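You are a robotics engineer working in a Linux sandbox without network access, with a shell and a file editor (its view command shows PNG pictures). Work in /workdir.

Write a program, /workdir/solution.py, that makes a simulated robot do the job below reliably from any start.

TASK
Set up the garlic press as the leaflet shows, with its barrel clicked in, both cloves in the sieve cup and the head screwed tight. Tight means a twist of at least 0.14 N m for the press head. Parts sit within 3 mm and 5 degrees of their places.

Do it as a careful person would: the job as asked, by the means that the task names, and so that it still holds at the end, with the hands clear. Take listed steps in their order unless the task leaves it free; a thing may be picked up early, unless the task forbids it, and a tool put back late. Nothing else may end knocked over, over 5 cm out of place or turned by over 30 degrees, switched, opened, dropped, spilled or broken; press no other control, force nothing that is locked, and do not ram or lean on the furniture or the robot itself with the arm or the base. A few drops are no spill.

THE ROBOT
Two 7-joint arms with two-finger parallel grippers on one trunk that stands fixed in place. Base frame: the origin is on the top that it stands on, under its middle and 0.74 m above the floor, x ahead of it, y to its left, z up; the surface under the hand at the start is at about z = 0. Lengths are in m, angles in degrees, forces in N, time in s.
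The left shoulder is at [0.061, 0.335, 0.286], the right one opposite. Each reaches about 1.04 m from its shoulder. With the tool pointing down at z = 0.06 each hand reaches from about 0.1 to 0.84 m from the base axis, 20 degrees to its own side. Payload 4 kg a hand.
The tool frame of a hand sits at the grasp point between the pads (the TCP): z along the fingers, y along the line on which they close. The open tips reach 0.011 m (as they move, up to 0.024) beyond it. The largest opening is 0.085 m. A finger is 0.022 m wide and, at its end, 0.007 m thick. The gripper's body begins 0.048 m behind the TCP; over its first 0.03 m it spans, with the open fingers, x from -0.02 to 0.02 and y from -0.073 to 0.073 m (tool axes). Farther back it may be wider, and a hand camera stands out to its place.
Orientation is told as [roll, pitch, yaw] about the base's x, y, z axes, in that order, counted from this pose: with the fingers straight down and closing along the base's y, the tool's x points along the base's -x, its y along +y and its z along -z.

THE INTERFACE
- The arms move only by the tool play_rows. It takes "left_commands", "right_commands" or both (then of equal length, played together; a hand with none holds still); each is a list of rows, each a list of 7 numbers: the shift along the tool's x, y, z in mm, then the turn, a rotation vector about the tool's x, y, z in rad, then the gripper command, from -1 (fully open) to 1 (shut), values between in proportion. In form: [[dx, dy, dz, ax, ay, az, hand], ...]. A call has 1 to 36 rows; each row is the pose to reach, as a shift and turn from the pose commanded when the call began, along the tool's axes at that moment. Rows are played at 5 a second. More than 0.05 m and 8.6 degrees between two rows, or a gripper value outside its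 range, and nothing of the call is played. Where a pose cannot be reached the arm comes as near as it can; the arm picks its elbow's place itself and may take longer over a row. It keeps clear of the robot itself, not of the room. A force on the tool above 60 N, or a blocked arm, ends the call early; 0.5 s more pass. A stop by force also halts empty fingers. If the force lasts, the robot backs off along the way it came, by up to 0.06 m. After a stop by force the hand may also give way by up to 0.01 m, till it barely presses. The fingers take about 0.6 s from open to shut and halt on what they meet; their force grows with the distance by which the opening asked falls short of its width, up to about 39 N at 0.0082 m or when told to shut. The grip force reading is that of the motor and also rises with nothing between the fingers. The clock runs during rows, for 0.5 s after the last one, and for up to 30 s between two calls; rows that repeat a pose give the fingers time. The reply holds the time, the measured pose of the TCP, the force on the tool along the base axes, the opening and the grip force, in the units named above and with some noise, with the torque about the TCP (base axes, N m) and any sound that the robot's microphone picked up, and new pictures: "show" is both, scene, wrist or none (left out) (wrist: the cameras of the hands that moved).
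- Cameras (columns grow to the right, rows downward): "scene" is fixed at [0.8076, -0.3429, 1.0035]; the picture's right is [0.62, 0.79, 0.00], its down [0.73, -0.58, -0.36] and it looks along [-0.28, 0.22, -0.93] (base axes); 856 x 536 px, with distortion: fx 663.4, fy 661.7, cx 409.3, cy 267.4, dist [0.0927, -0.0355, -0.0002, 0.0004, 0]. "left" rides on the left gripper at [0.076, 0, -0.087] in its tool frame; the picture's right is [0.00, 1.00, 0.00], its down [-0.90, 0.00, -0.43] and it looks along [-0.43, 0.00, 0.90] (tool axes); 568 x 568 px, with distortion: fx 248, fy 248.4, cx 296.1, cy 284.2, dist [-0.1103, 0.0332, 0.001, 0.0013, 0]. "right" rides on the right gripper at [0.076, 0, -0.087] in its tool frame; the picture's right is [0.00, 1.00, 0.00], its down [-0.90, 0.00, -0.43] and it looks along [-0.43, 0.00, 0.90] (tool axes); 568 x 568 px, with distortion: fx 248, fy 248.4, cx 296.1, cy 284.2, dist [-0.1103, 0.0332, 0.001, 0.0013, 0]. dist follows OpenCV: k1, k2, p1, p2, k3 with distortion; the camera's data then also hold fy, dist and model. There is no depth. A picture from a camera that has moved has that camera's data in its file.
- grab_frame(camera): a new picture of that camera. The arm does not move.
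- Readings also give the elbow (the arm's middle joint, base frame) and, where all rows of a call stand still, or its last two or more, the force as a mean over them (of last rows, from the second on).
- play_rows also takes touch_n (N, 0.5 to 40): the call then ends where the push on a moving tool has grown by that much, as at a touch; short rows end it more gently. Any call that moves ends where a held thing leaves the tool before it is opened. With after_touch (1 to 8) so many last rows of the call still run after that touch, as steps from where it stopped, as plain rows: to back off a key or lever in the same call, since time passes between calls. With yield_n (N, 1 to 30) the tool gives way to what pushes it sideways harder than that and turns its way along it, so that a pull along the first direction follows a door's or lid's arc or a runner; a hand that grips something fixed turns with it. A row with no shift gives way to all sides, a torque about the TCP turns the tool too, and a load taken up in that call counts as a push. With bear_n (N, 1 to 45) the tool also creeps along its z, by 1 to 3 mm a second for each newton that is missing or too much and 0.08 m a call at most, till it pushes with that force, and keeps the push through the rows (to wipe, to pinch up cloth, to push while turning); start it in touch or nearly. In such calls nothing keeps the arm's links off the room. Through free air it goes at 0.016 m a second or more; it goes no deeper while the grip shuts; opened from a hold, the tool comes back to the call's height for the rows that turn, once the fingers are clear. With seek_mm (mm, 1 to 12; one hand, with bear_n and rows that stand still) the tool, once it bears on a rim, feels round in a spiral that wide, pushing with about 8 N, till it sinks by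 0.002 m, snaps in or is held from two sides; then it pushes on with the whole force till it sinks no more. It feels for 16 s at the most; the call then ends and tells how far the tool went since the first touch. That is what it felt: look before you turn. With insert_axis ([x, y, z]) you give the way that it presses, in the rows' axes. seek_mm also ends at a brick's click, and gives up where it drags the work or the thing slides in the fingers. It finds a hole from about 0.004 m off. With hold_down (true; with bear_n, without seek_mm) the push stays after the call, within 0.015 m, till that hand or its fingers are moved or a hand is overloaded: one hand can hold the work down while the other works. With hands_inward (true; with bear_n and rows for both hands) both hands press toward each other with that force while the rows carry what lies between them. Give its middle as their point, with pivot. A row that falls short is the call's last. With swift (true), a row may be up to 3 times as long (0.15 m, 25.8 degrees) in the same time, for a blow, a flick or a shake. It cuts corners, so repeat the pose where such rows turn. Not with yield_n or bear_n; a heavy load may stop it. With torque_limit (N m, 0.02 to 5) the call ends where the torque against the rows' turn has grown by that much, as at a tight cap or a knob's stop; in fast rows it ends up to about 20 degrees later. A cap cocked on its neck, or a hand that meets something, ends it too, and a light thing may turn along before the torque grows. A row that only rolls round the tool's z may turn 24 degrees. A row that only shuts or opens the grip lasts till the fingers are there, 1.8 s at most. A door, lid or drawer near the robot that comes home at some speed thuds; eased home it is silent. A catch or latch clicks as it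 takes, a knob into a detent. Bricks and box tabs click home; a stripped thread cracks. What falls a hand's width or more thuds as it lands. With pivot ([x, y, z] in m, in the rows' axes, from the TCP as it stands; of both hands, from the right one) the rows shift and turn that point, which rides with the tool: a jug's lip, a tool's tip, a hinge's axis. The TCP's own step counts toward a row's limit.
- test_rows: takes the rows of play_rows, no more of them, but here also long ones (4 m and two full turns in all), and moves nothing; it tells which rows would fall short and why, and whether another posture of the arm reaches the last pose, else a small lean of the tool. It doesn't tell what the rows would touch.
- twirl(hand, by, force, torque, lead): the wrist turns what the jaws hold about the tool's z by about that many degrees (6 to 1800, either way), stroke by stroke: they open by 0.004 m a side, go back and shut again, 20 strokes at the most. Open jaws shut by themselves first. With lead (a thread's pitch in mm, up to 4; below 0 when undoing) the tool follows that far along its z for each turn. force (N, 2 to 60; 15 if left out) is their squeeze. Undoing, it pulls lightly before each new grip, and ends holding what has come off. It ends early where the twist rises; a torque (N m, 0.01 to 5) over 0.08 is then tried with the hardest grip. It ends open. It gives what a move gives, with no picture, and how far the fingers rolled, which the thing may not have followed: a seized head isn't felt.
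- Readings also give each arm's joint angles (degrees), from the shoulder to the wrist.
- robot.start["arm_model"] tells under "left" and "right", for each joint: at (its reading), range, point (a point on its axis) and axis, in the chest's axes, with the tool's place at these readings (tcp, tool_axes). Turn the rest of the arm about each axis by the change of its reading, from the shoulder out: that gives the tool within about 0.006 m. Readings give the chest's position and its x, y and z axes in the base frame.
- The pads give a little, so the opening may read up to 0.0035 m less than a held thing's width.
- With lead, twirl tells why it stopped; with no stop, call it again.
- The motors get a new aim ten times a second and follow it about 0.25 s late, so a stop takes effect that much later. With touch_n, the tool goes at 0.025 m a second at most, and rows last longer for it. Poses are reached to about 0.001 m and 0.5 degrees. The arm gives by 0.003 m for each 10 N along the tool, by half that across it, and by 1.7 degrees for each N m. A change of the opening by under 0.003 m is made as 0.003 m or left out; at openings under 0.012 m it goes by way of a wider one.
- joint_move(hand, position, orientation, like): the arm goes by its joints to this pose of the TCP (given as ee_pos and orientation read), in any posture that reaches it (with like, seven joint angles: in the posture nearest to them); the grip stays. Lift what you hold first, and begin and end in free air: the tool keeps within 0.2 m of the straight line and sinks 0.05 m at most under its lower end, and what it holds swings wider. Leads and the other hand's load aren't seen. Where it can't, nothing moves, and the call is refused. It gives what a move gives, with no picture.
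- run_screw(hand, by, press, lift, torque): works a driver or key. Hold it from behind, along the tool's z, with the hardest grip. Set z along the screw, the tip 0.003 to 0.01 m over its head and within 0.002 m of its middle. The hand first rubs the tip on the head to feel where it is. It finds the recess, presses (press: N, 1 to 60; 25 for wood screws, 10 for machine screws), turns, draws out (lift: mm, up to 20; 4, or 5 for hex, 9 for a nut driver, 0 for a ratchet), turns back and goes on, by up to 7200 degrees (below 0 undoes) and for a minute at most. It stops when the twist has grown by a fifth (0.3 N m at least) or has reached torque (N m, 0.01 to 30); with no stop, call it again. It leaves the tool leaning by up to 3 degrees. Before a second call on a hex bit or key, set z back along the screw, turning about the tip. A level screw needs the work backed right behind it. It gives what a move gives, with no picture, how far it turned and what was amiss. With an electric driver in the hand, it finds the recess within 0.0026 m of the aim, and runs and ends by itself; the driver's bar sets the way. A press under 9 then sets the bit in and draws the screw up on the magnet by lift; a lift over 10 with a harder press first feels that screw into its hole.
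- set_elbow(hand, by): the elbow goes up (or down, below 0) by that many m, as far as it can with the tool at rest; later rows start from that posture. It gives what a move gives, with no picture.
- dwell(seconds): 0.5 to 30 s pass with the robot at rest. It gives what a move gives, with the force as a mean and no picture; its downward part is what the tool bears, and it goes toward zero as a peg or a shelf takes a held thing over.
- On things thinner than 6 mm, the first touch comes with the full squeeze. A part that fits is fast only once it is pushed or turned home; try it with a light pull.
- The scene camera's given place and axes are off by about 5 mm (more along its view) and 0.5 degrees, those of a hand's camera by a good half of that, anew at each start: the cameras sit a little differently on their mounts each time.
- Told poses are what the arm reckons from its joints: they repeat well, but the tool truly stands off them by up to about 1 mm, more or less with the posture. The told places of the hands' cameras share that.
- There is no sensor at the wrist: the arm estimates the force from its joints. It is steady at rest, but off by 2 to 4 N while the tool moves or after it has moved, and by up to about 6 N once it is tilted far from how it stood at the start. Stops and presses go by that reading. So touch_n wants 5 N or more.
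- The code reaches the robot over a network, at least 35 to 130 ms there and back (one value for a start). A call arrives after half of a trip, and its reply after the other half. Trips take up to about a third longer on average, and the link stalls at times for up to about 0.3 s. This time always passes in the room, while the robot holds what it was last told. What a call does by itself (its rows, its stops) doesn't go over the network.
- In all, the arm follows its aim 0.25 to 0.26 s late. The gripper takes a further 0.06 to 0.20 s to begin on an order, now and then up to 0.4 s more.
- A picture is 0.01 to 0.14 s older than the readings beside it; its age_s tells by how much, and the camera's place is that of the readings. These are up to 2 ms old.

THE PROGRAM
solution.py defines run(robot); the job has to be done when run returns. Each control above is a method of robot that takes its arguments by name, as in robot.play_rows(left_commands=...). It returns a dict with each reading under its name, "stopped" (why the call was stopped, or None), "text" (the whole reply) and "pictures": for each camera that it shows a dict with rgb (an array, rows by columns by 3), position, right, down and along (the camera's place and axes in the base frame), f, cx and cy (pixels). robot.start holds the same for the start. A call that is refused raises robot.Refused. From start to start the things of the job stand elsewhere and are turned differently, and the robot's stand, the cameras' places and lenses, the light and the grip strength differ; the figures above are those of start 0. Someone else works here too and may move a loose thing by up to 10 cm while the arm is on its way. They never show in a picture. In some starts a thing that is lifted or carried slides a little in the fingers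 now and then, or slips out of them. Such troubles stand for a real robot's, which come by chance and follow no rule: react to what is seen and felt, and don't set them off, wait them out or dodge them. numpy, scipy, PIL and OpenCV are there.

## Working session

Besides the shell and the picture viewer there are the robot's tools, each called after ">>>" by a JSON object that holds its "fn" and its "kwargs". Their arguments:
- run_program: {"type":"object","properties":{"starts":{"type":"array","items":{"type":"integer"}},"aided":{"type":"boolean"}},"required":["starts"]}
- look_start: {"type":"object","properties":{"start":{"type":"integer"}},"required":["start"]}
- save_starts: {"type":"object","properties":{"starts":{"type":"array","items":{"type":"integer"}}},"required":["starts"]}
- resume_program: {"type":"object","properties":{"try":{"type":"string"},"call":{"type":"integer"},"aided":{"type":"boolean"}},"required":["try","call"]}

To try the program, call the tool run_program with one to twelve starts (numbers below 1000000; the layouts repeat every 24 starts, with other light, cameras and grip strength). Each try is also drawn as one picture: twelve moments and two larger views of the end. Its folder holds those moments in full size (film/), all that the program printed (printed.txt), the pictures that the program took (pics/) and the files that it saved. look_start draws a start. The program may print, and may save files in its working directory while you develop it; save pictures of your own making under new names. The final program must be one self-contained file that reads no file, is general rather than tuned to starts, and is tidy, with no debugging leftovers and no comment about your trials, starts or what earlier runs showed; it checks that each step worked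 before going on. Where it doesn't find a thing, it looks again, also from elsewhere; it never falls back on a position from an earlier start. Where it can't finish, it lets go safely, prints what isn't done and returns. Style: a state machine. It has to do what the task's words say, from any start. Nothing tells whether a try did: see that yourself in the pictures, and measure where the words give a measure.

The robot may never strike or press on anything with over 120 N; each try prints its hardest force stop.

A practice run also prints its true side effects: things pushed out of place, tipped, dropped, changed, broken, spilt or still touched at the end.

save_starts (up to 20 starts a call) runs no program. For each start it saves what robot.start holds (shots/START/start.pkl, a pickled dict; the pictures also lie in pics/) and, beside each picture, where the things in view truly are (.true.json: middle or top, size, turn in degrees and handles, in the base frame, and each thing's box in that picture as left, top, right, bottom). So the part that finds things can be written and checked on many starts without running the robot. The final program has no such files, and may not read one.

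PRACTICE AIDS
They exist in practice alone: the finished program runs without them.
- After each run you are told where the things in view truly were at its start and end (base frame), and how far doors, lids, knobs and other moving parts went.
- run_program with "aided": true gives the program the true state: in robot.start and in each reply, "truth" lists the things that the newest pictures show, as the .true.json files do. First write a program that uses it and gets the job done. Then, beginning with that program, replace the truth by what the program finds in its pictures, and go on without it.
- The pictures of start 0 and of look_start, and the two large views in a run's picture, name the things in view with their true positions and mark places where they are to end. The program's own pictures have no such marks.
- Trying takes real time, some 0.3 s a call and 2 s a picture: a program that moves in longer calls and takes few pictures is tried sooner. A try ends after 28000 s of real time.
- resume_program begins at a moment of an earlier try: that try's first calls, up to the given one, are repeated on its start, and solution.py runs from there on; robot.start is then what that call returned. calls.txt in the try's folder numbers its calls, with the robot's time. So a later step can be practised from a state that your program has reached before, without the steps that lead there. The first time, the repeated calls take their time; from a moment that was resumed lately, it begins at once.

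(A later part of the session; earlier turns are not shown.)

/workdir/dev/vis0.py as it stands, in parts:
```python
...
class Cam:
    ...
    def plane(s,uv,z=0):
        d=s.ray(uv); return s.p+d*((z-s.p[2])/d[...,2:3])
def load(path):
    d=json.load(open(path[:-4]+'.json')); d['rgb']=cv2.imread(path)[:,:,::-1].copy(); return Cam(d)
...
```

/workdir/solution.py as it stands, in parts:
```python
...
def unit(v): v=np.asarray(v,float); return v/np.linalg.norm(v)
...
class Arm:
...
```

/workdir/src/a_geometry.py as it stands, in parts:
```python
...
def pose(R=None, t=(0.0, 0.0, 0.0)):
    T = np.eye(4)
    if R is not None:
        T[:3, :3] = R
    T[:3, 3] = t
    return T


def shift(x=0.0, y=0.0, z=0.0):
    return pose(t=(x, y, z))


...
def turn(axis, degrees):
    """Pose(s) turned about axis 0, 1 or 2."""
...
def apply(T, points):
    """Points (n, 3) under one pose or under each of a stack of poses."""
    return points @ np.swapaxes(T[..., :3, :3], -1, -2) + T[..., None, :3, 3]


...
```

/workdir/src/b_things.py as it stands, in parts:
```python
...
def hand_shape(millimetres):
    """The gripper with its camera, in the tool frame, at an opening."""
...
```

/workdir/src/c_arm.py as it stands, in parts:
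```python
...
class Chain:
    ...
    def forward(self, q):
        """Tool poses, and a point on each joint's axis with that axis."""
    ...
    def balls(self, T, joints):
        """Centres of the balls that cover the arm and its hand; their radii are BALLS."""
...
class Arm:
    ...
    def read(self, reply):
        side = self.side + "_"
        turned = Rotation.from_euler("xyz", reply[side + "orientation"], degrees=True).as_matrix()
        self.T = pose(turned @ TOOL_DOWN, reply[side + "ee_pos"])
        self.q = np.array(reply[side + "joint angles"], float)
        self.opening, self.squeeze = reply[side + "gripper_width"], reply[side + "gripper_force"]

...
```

View /workdir/tmp/m1.png

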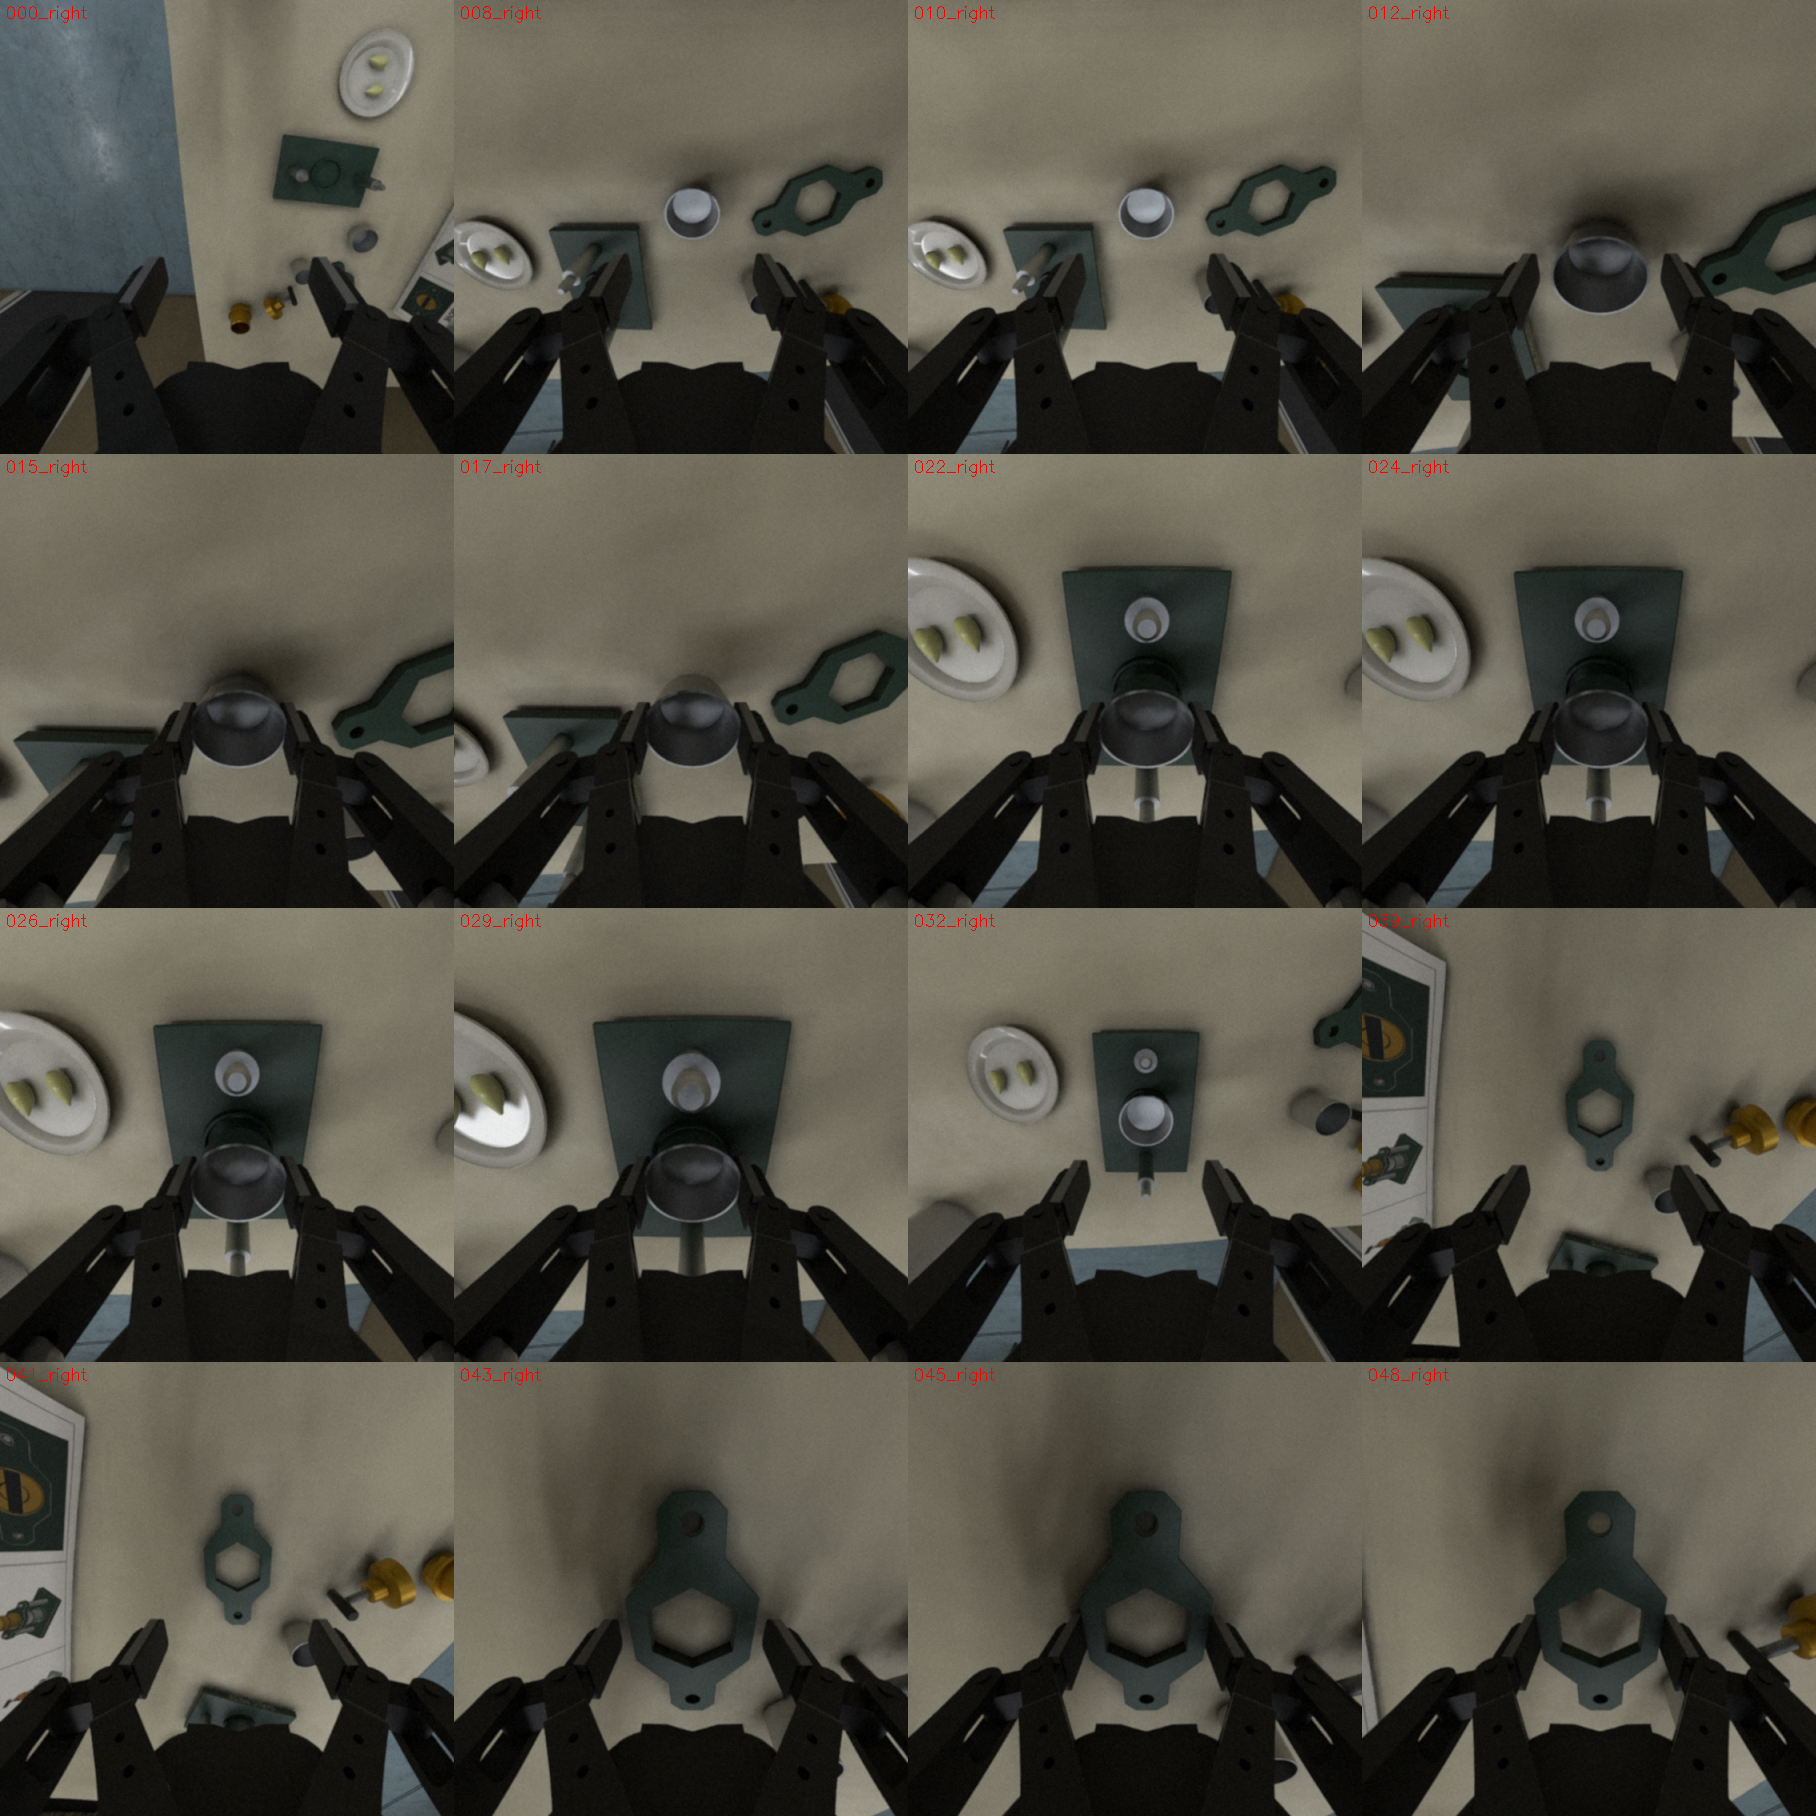

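```bash
cd /workdir; cat > src/e_vision.py <<'E'


# ----------------------------------------------------------------------------
# Pictures
# ----------------------------------------------------------------------------

def camera_pose(picture):
    axes = np.transpose([picture["right"], picture["down"], picture["along"]])
    return pose(Rotation.from_matrix(axes).as_matrix(), picture["position"])


def ramp(x, none, full):
    return np.clip((x - none) / (full - none), 0, 1)


def sample(image, pixels):
    """The image's values at pixels of any array shape."""
    flat = pixels.reshape(-1, pixels.shape[-2], 2).astype(np.float32)
    values = cv2.remap(image, flat, None, cv2.INTER_LINEAR, borderMode=cv2.BORDER_REPLICATE)
    return values.reshape(pixels.shape[:-1] + image.shape[2:])


class Balls:
    """An arm as it stands in the way of a camera."""

    def __init__(self, centres, radii):
        self.centres, self.radii = centres, radii

    def hides(self, points, eye, margin):
        way, to = unit(points - eye), self.centres - eye
        along = np.clip(way @ to.T, 0, np.linalg.norm(points - eye, axis=1)[:, None])
        return np.any(np.sum(to ** 2, 1) - 2 * along * (way @ to.T) + along ** 2 < (self.radii + margin) ** 2, 1)


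def hidden(points, eye, screens):
    """Which points lie behind one of the screens, given as (shape, pose, margin)."""
    behind = np.zeros(len(points), bool)
    for shape, T, margin in screens:
        back = inv(T)
        behind[~behind] = shape.hides(apply(back, points[~behind]), apply(back, eye[None])[0], margin)
    return behind


class View:
    """A picture with its camera's place and lens, and with its colours told from the table's."""

    CELL = 4

    def __init__(self, picture, T, screens):
        self.T, self.screens = T, screens
        self.focal = np.array([picture["f"], picture.get("fy", picture["f"])])
        self.centre = np.array([picture["cx"], picture["cy"]])
        self.bend = np.array(picture.get("dist", np.zeros(5)), float)
        self.rgb = picture["rgb"].astype(np.float32)
        self.size = np.array(self.rgb.shape[1::-1])
        cells = np.stack(np.meshgrid(*(np.arange(0, n, self.CELL) + 1.5 for n in self.size)), -1)
        self.spots = self.ground(cells.reshape(-1, 2)).reshape(cells.shape[:2] + (3,))
        self.free = ~hidden(self.spots.reshape(-1, 3), T[:3, 3], screens).reshape(cells.shape[:2])
        red, green, blue = np.log(cv2.GaussianBlur(self.rgb, (0, 0), 1.0) + 8).transpose(2, 0, 1)
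        tone = np.dstack([(red + green + blue) / 3, red - green, green - blue])
        light, warm, yellow = (tone - self.table_tone(tone[1::self.CELL, 1::self.CELL])).transpose(2, 0, 1)
        green = ramp(warm, -0.07, -0.14) * ramp(yellow - warm, -0.02, 0.06) * ramp(light, -0.1, -0.3)
        brass = ramp(yellow, 0.25, 0.45) * ramp(warm, 0.04, 0.12)
        self.tints = {"green": green, "brass": brass,
                      "pale": ramp(yellow, -0.04, -0.09) * ramp(warm, -0.2, -0.13) * (1 - green),
                      "garlic": ramp(yellow, 0.04, 0.1) * ramp(warm, 0.03, -0.01) * ramp(light, -0.9, -0.6) * (1 - green),
                      "black": ramp(light, -0.6, -1.0) * (1 - green) * (1 - brass)}
        self.table = ramp(np.hypot(warm, yellow), 0.12, 0.06) * ramp(light, -1.2, -0.8)

    def table_tone(self, tone):
        """The commonest colour of what lies flat before the robot."""
        ahead = np.all(np.abs(self.spots[..., :2] - (0.45, 0)) < (0.5, 0.4), -1)
        tones = tone[self.free & ahead] if np.sum(self.free & ahead) > 200 else tone.reshape(-1, 3)
        tones = tones[(tones[:, 1] > -0.03) & (tones[:, 2] > 0)]
        return np.median(tones, 0)

    def project(self, points, T=None):
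        T = self.T if T is None else T
        local = (points - T[:3, 3]) @ T[:3, :3]
        x, y = np.moveaxis(local[..., :2] / np.maximum(local[..., 2:], 1e-4), -1, 0)
        k1, k2, p1, p2, k3 = self.bend
        r = np.minimum(x * x + y * y, 6)
        radial = 1 + r * (k1 + r * (k2 + r * k3))
        return self.centre + self.focal * np.stack([x * radial + 2 * p1 * x * y + p2 * (r + 2 * x * x),
                                                    y * radial + 2 * p2 * x * y + p1 * (r + 2 * y * y)], -1)

    def ground(self, pixels, height=0.0):
        """Where the rays of pixels meet a level plane."""
        flat = cv2.undistortPointsIter(((pixels - self.centre) / self.focal)[:, None], np.eye(3), self.bend,
                                       None, None, (cv2.TERM_CRITERIA_COUNT, 15, 0))[:, 0]
        rays = unit(np.c_[flat, np.ones(len(flat))]) @ self.T[:3, :3].T
        return self.T[:3, 3] + rays * (self.T[2, 3] - height) / np.maximum(-rays[:, 2:], 0.05)

    def frames(self, pixels, border=3):
        return np.all((pixels > border) & (pixels < self.size - 1 - border), -1)
E
cat > dev/build.py <<'E'
import glob,sys
def text(dev):
    s=''.join(open(f).read() for f in sorted(glob.glob('/workdir/src/*.py')))
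    if dev: s+=open('/workdir/dev/devtail.py').read()
    return s
if __name__=='__main__':
    open('/workdir/solution.py','w').write(text('final' not in sys.argv))
E
cat > dev/lib.py <<'E'
# offline access to the sources
import glob,json,pickle,sys,time
for _f in sorted(glob.glob('/workdir/src/*.py')):
    exec(compile(open(_f).read(),_f,'exec'),globals())
np.set_printoptions(precision=4,suppress=True,linewidth=200)
def start(n): return pickle.load(open(f'/workdir/shots/{n}/start.pkl','rb'))
def loadpic(path):
    d=json.load(open(path[:-4]+'.json')); d['rgb']=cv2.imread(path)[:,:,::-1].copy(); return d
NAMES={'press stand':'stand','steel catch cup':'catch cup','press yoke':'yoke','steel sieve cup':'sieve cup','brass barrel':'barrel','press head':'head','leaflet':'leaflet','white saucer':'saucer','plump garlic clove':'clove'}
def truth(n):
    out={}
    for cam in ('left','right','scene'):
        k=0
        for t in json.load(open(f'/workdir/shots/{n}/pics/000_{cam}.true.json'))['things']:
            name=NAMES.get(t['name'])
            if name=='leaflet' and abs(t['centre'][2]-0.133)>0.01: continue
            if name=='clove':
                if any(np.allclose(t['centre'],o['centre']) for o in out.values()): continue
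                name='second clove' if 'first clove' in out else 'first clove'
            if name: out[name]=t
    return out
def true_pose(name,t):
    c=np.array(t['centre']); R=turn(2,t['yaw'])
    if name=='head': R=R@turn(1,90)
    if 'clove' in name: R=R@turn(2,90)
    sh=SHAPES['clove' if 'clove' in name else name]
    return shift(*c)@R@shift(*-sh.middle)
class FakeRobot:
    class Refused(Exception): pass
    def __init__(s,st): s.start=st
def montage(ims,cols,out):
    h=max(i.shape[0] for i in ims); w=max(i.shape[1] for i in ims); rows=(len(ims)+cols-1)//cols
    M=np.zeros((rows*h,cols*w,3),np.uint8)
    for k,i in enumerate(ims): M[k//cols*h:k//cols*h+i.shape[0],k%cols*w:k%cols*w+i.shape[1]]=i
    cv2.imwrite(out,M[:,:,::-1])
def classmap(v):
    col={'green':(0,255,0),'brass':(255,128,0),'pale':(0,128,255),'garlic':(255,255,0),'black':(255,0,255)}
    im=sum(v.tints[k][...,None]*np.array(c) for k,c in col.items())+v.table[...,None]*70
    fr=cv2.resize(v.free.astype(np.uint8),tuple(v.size),interpolation=0)
    im=np.clip(im,0,255)*(0.35+0.65*fr[...,None])
    return im.astype(np.uint8)
E
cat > dev/t_class.py <<'E'
from lib import *
ims=[]
for n in map(int,sys.argv[2:]):
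    st=start(n); rb=FakeRobot(st); arms=[Arm(rb,s,None) for s in('left','right')]
    tr=truth(n)
    cam=sys.argv[1]
    screens=[(MAST,np.eye(4),0.01),(SHAPES['leaflet'],true_pose('leaflet',tr['leaflet']),0.005)] if 'leaflet' in tr else []
    for a in arms:
        b=a.chain.balls(*a.chain.forward(a.q[None])[:2])[0]
        if a.side==cam: screens+=[(Balls(b[:LINKS-1],BALLS[:LINKS-1]),np.eye(4),0.005),(hand_shape(85),a.T,0.002)]
        else: screens.append((Balls(b,BALLS),np.eye(4),0.01))
    p=st['pictures'][cam]; t=time.time(); v=View(p,camera_pose(p),screens); print(n,time.time()-t)
    ims+=[p['rgb'],classmap(v)]
montage([cv2.resize(i,None,fx=0.55 if cam=='scene' else 0.8,fy=0.55 if cam=='scene' else 0.8,interpolation=cv2.INTER_AREA) for i in ims],4,'/workdir/tmp/m1.png')
E
cd dev; python t_class.py scene 0 1 2 5 9 15 17 20 21 23 28 29
```

```text
0 0.2727630138397217
1 0.15989303588867188
2 0.23518610000610352
5 0.21564793586730957
9 0.22282028198242188
15 0.15452122688293457
17 0.17599105834960938
20 0.13803982734680176
21 0.13158893585205078
23 0.13307452201843262
28 0.20757436752319336
29 0.1884746551513672
```

View /workdir/tmp/m1.png

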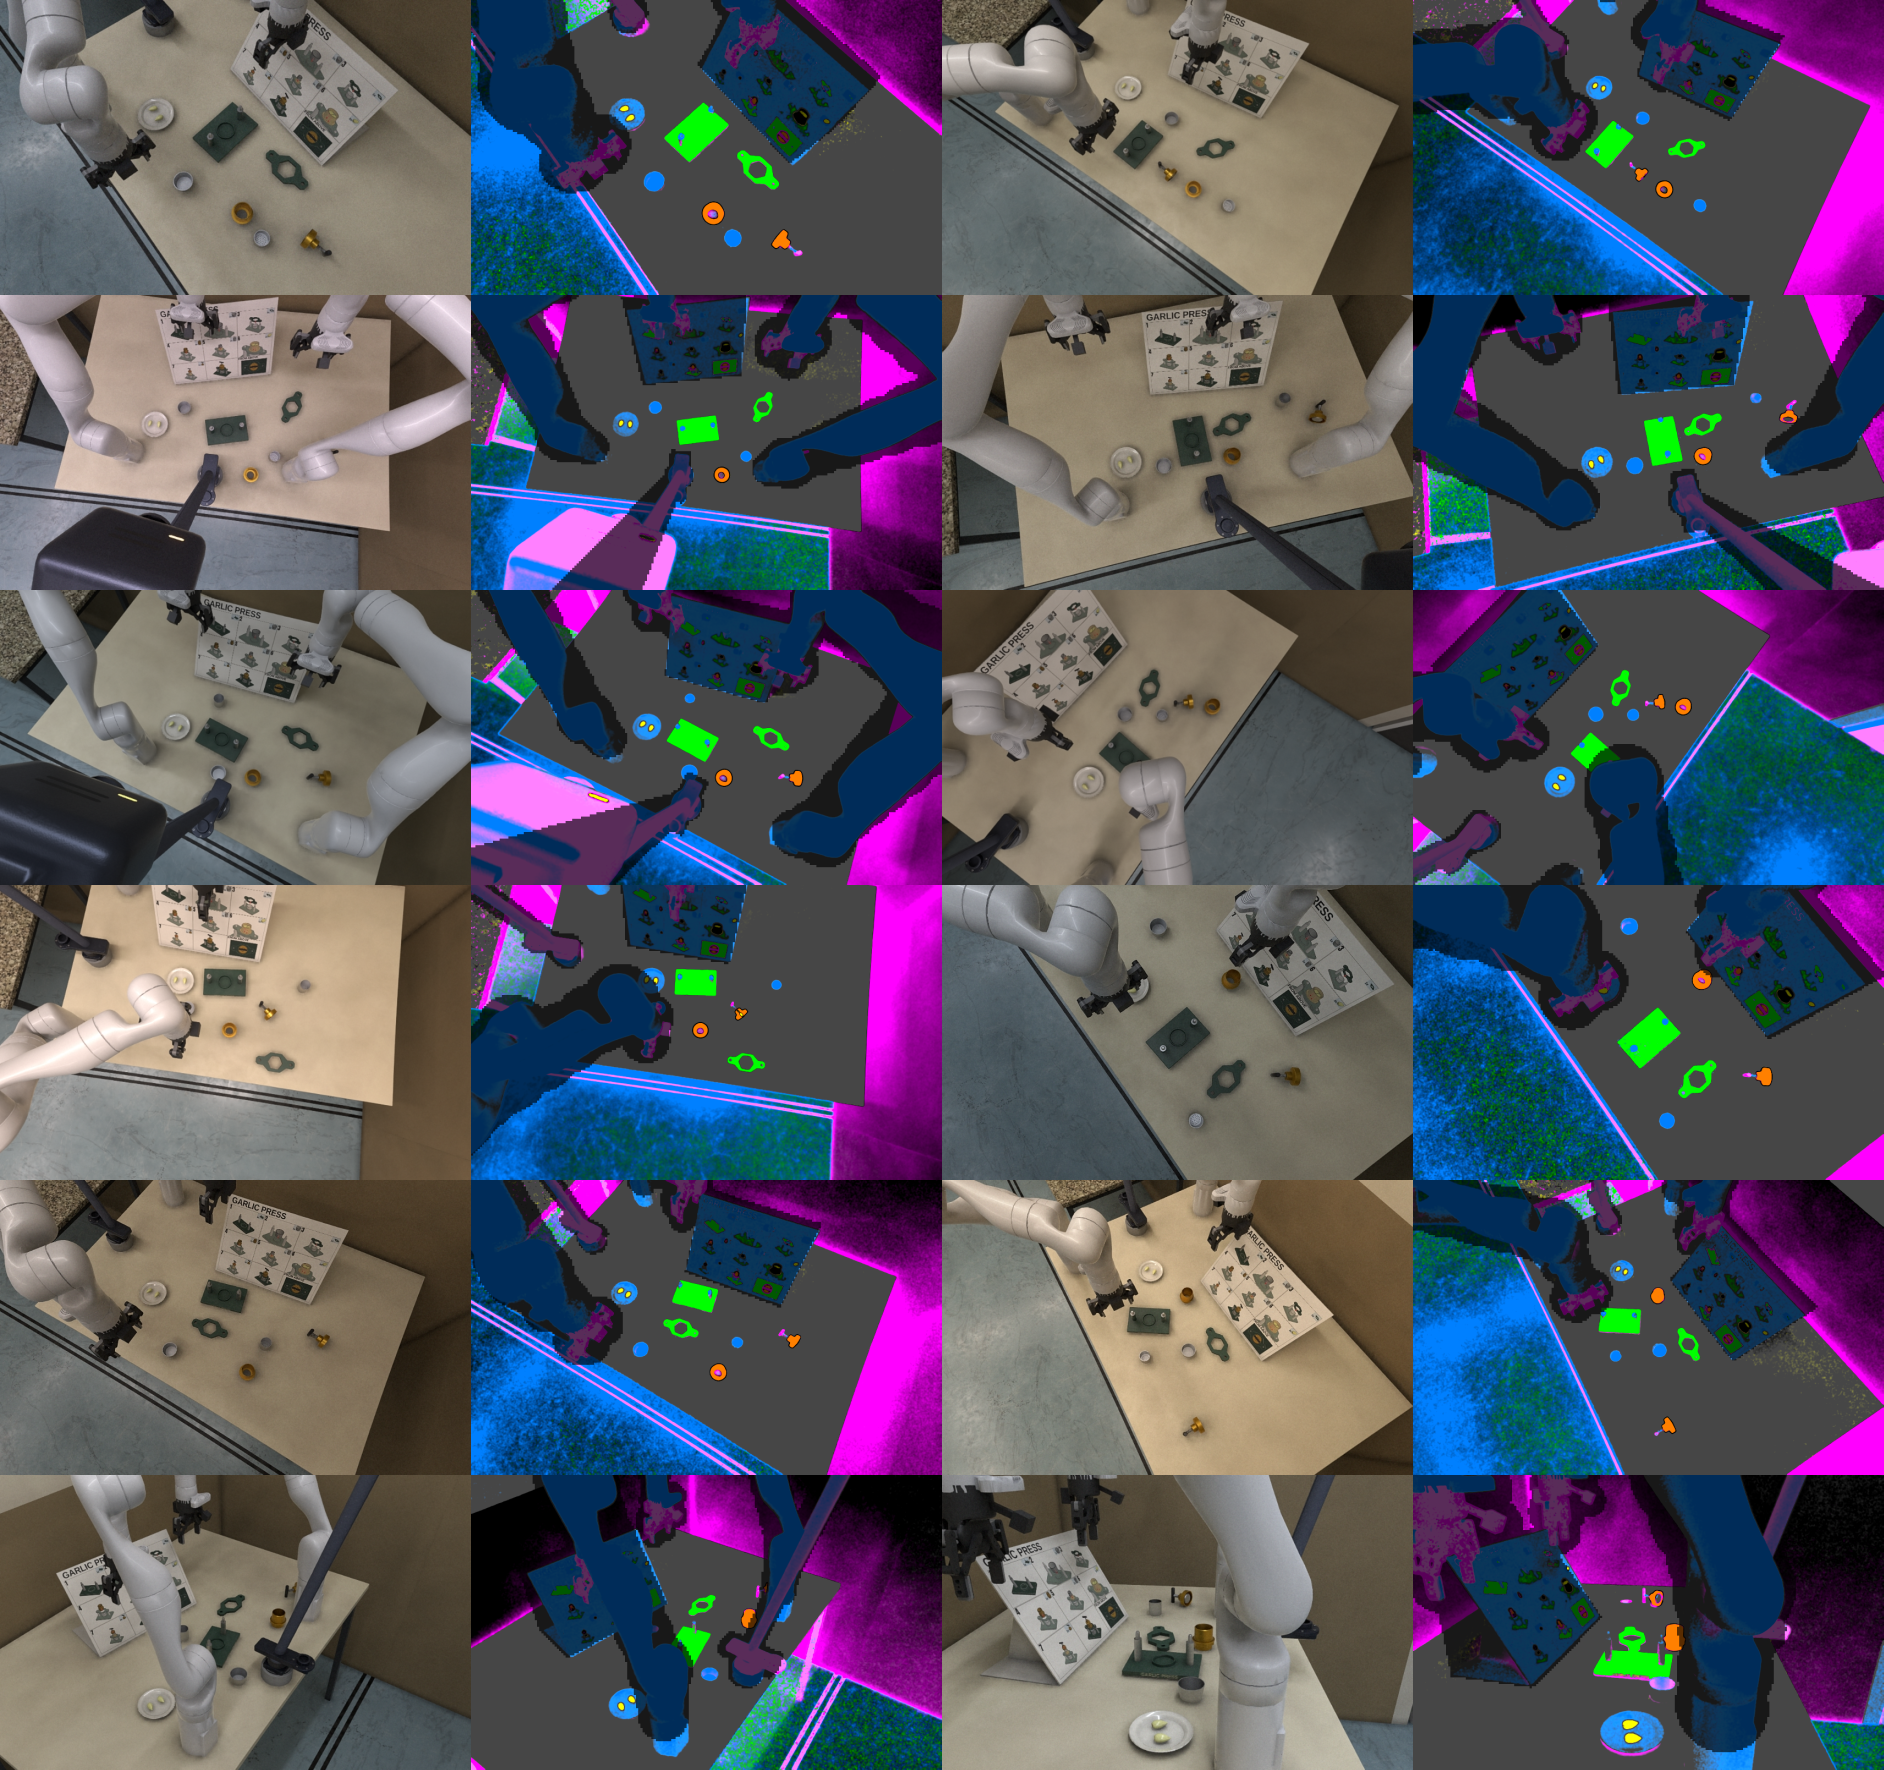

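```bash
cd /workdir; head -5 runs/007_start15/calls.txt; cat runs/007_start15/pics/012_right.json; echo; ls runs/007_start15 runs/007_start15/pics | head -30; cat >> dev/lib.py <<'E'
def wrist_view(path,opening=85,extra=()):
    p=loadpic(path); side='left' if 'left' in path else 'right'
    st=start(0); a=Arm(FakeRobot(st),side,None)
    T=camera_pose(p); tool=T@inv(a.mount)
    v=View(p,T,[(hand_shape(opening),tool,0.002)]+list(extra)); v.tool=tool
    return v
E
cat > dev/t_class2.py <<'E'
from lib import *
ims=[]
for f in sys.argv[1:]:
    op=85
    if '@' in f: f,op=f.split('@'); op=int(op)
    t=time.time(); v=wrist_view('/workdir/runs/'+f,op); print(time.time()-t)
    ims+=[v.rgb.astype(np.uint8),classmap(v)]
montage([cv2.resize(i,None,fx=0.8,fy=0.8,interpolation=cv2.INTER_AREA) for i in ims],4,'/workdir/tmp/m1.png')
E
cd dev; python t_class2.py 007_start15/pics/008_right.png 007_start15/pics/022_right.png@53 007_start15/pics/039_right.png 007_start15/pics/048_right.png@72 009_start15/pics/119_right.png 009_start15/pics/124_right.png 009_start15/pics/163_right.png@24 009_start15/pics/176_right.png@24
```

```text
1 1.5 s play_rows
2 3.5 s play_rows
3 3.6 s grab_frame
4 4.9 s play_rows
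5 9.7 s joint_move
{"position": [0.5634, 0.0102, 0.1214], "right": [0.9947, -0.102, -0.0025], "down": [-0.0911, -0.899, 0.4282], "along": [-0.0459, -0.4258, -0.9037], "f": 248.0, "cx": 296.1, "cy": 284.2, "fy": 248.4, "dist": [-0.1103, 0.0332, 0.001, 0.0013, 0], "model": "radial", "age_s": 0.111}
runs/007_start15:
calls.txt
film
film.png
pics
printed.txt
solution.py

runs/007_start15/pics:
000_left.json
000_left.png
000_right.json
000_right.png
000_scene.json
000_scene.png
003_scene.json
003_scene.png
008_right.json
008_right.png
010_right.json
010_right.png
012_right.json
012_right.png
015_right.json
015_right.png
017_right.json
017_right.png
022_right.json
022_right.png
024_right.json
0.3080120086669922
0.33774781227111816
0.18054795265197754
0.2745800018310547
0.17417621612548828
0.1718428134918213
0.2817370891571045
0.1654653549194336
```

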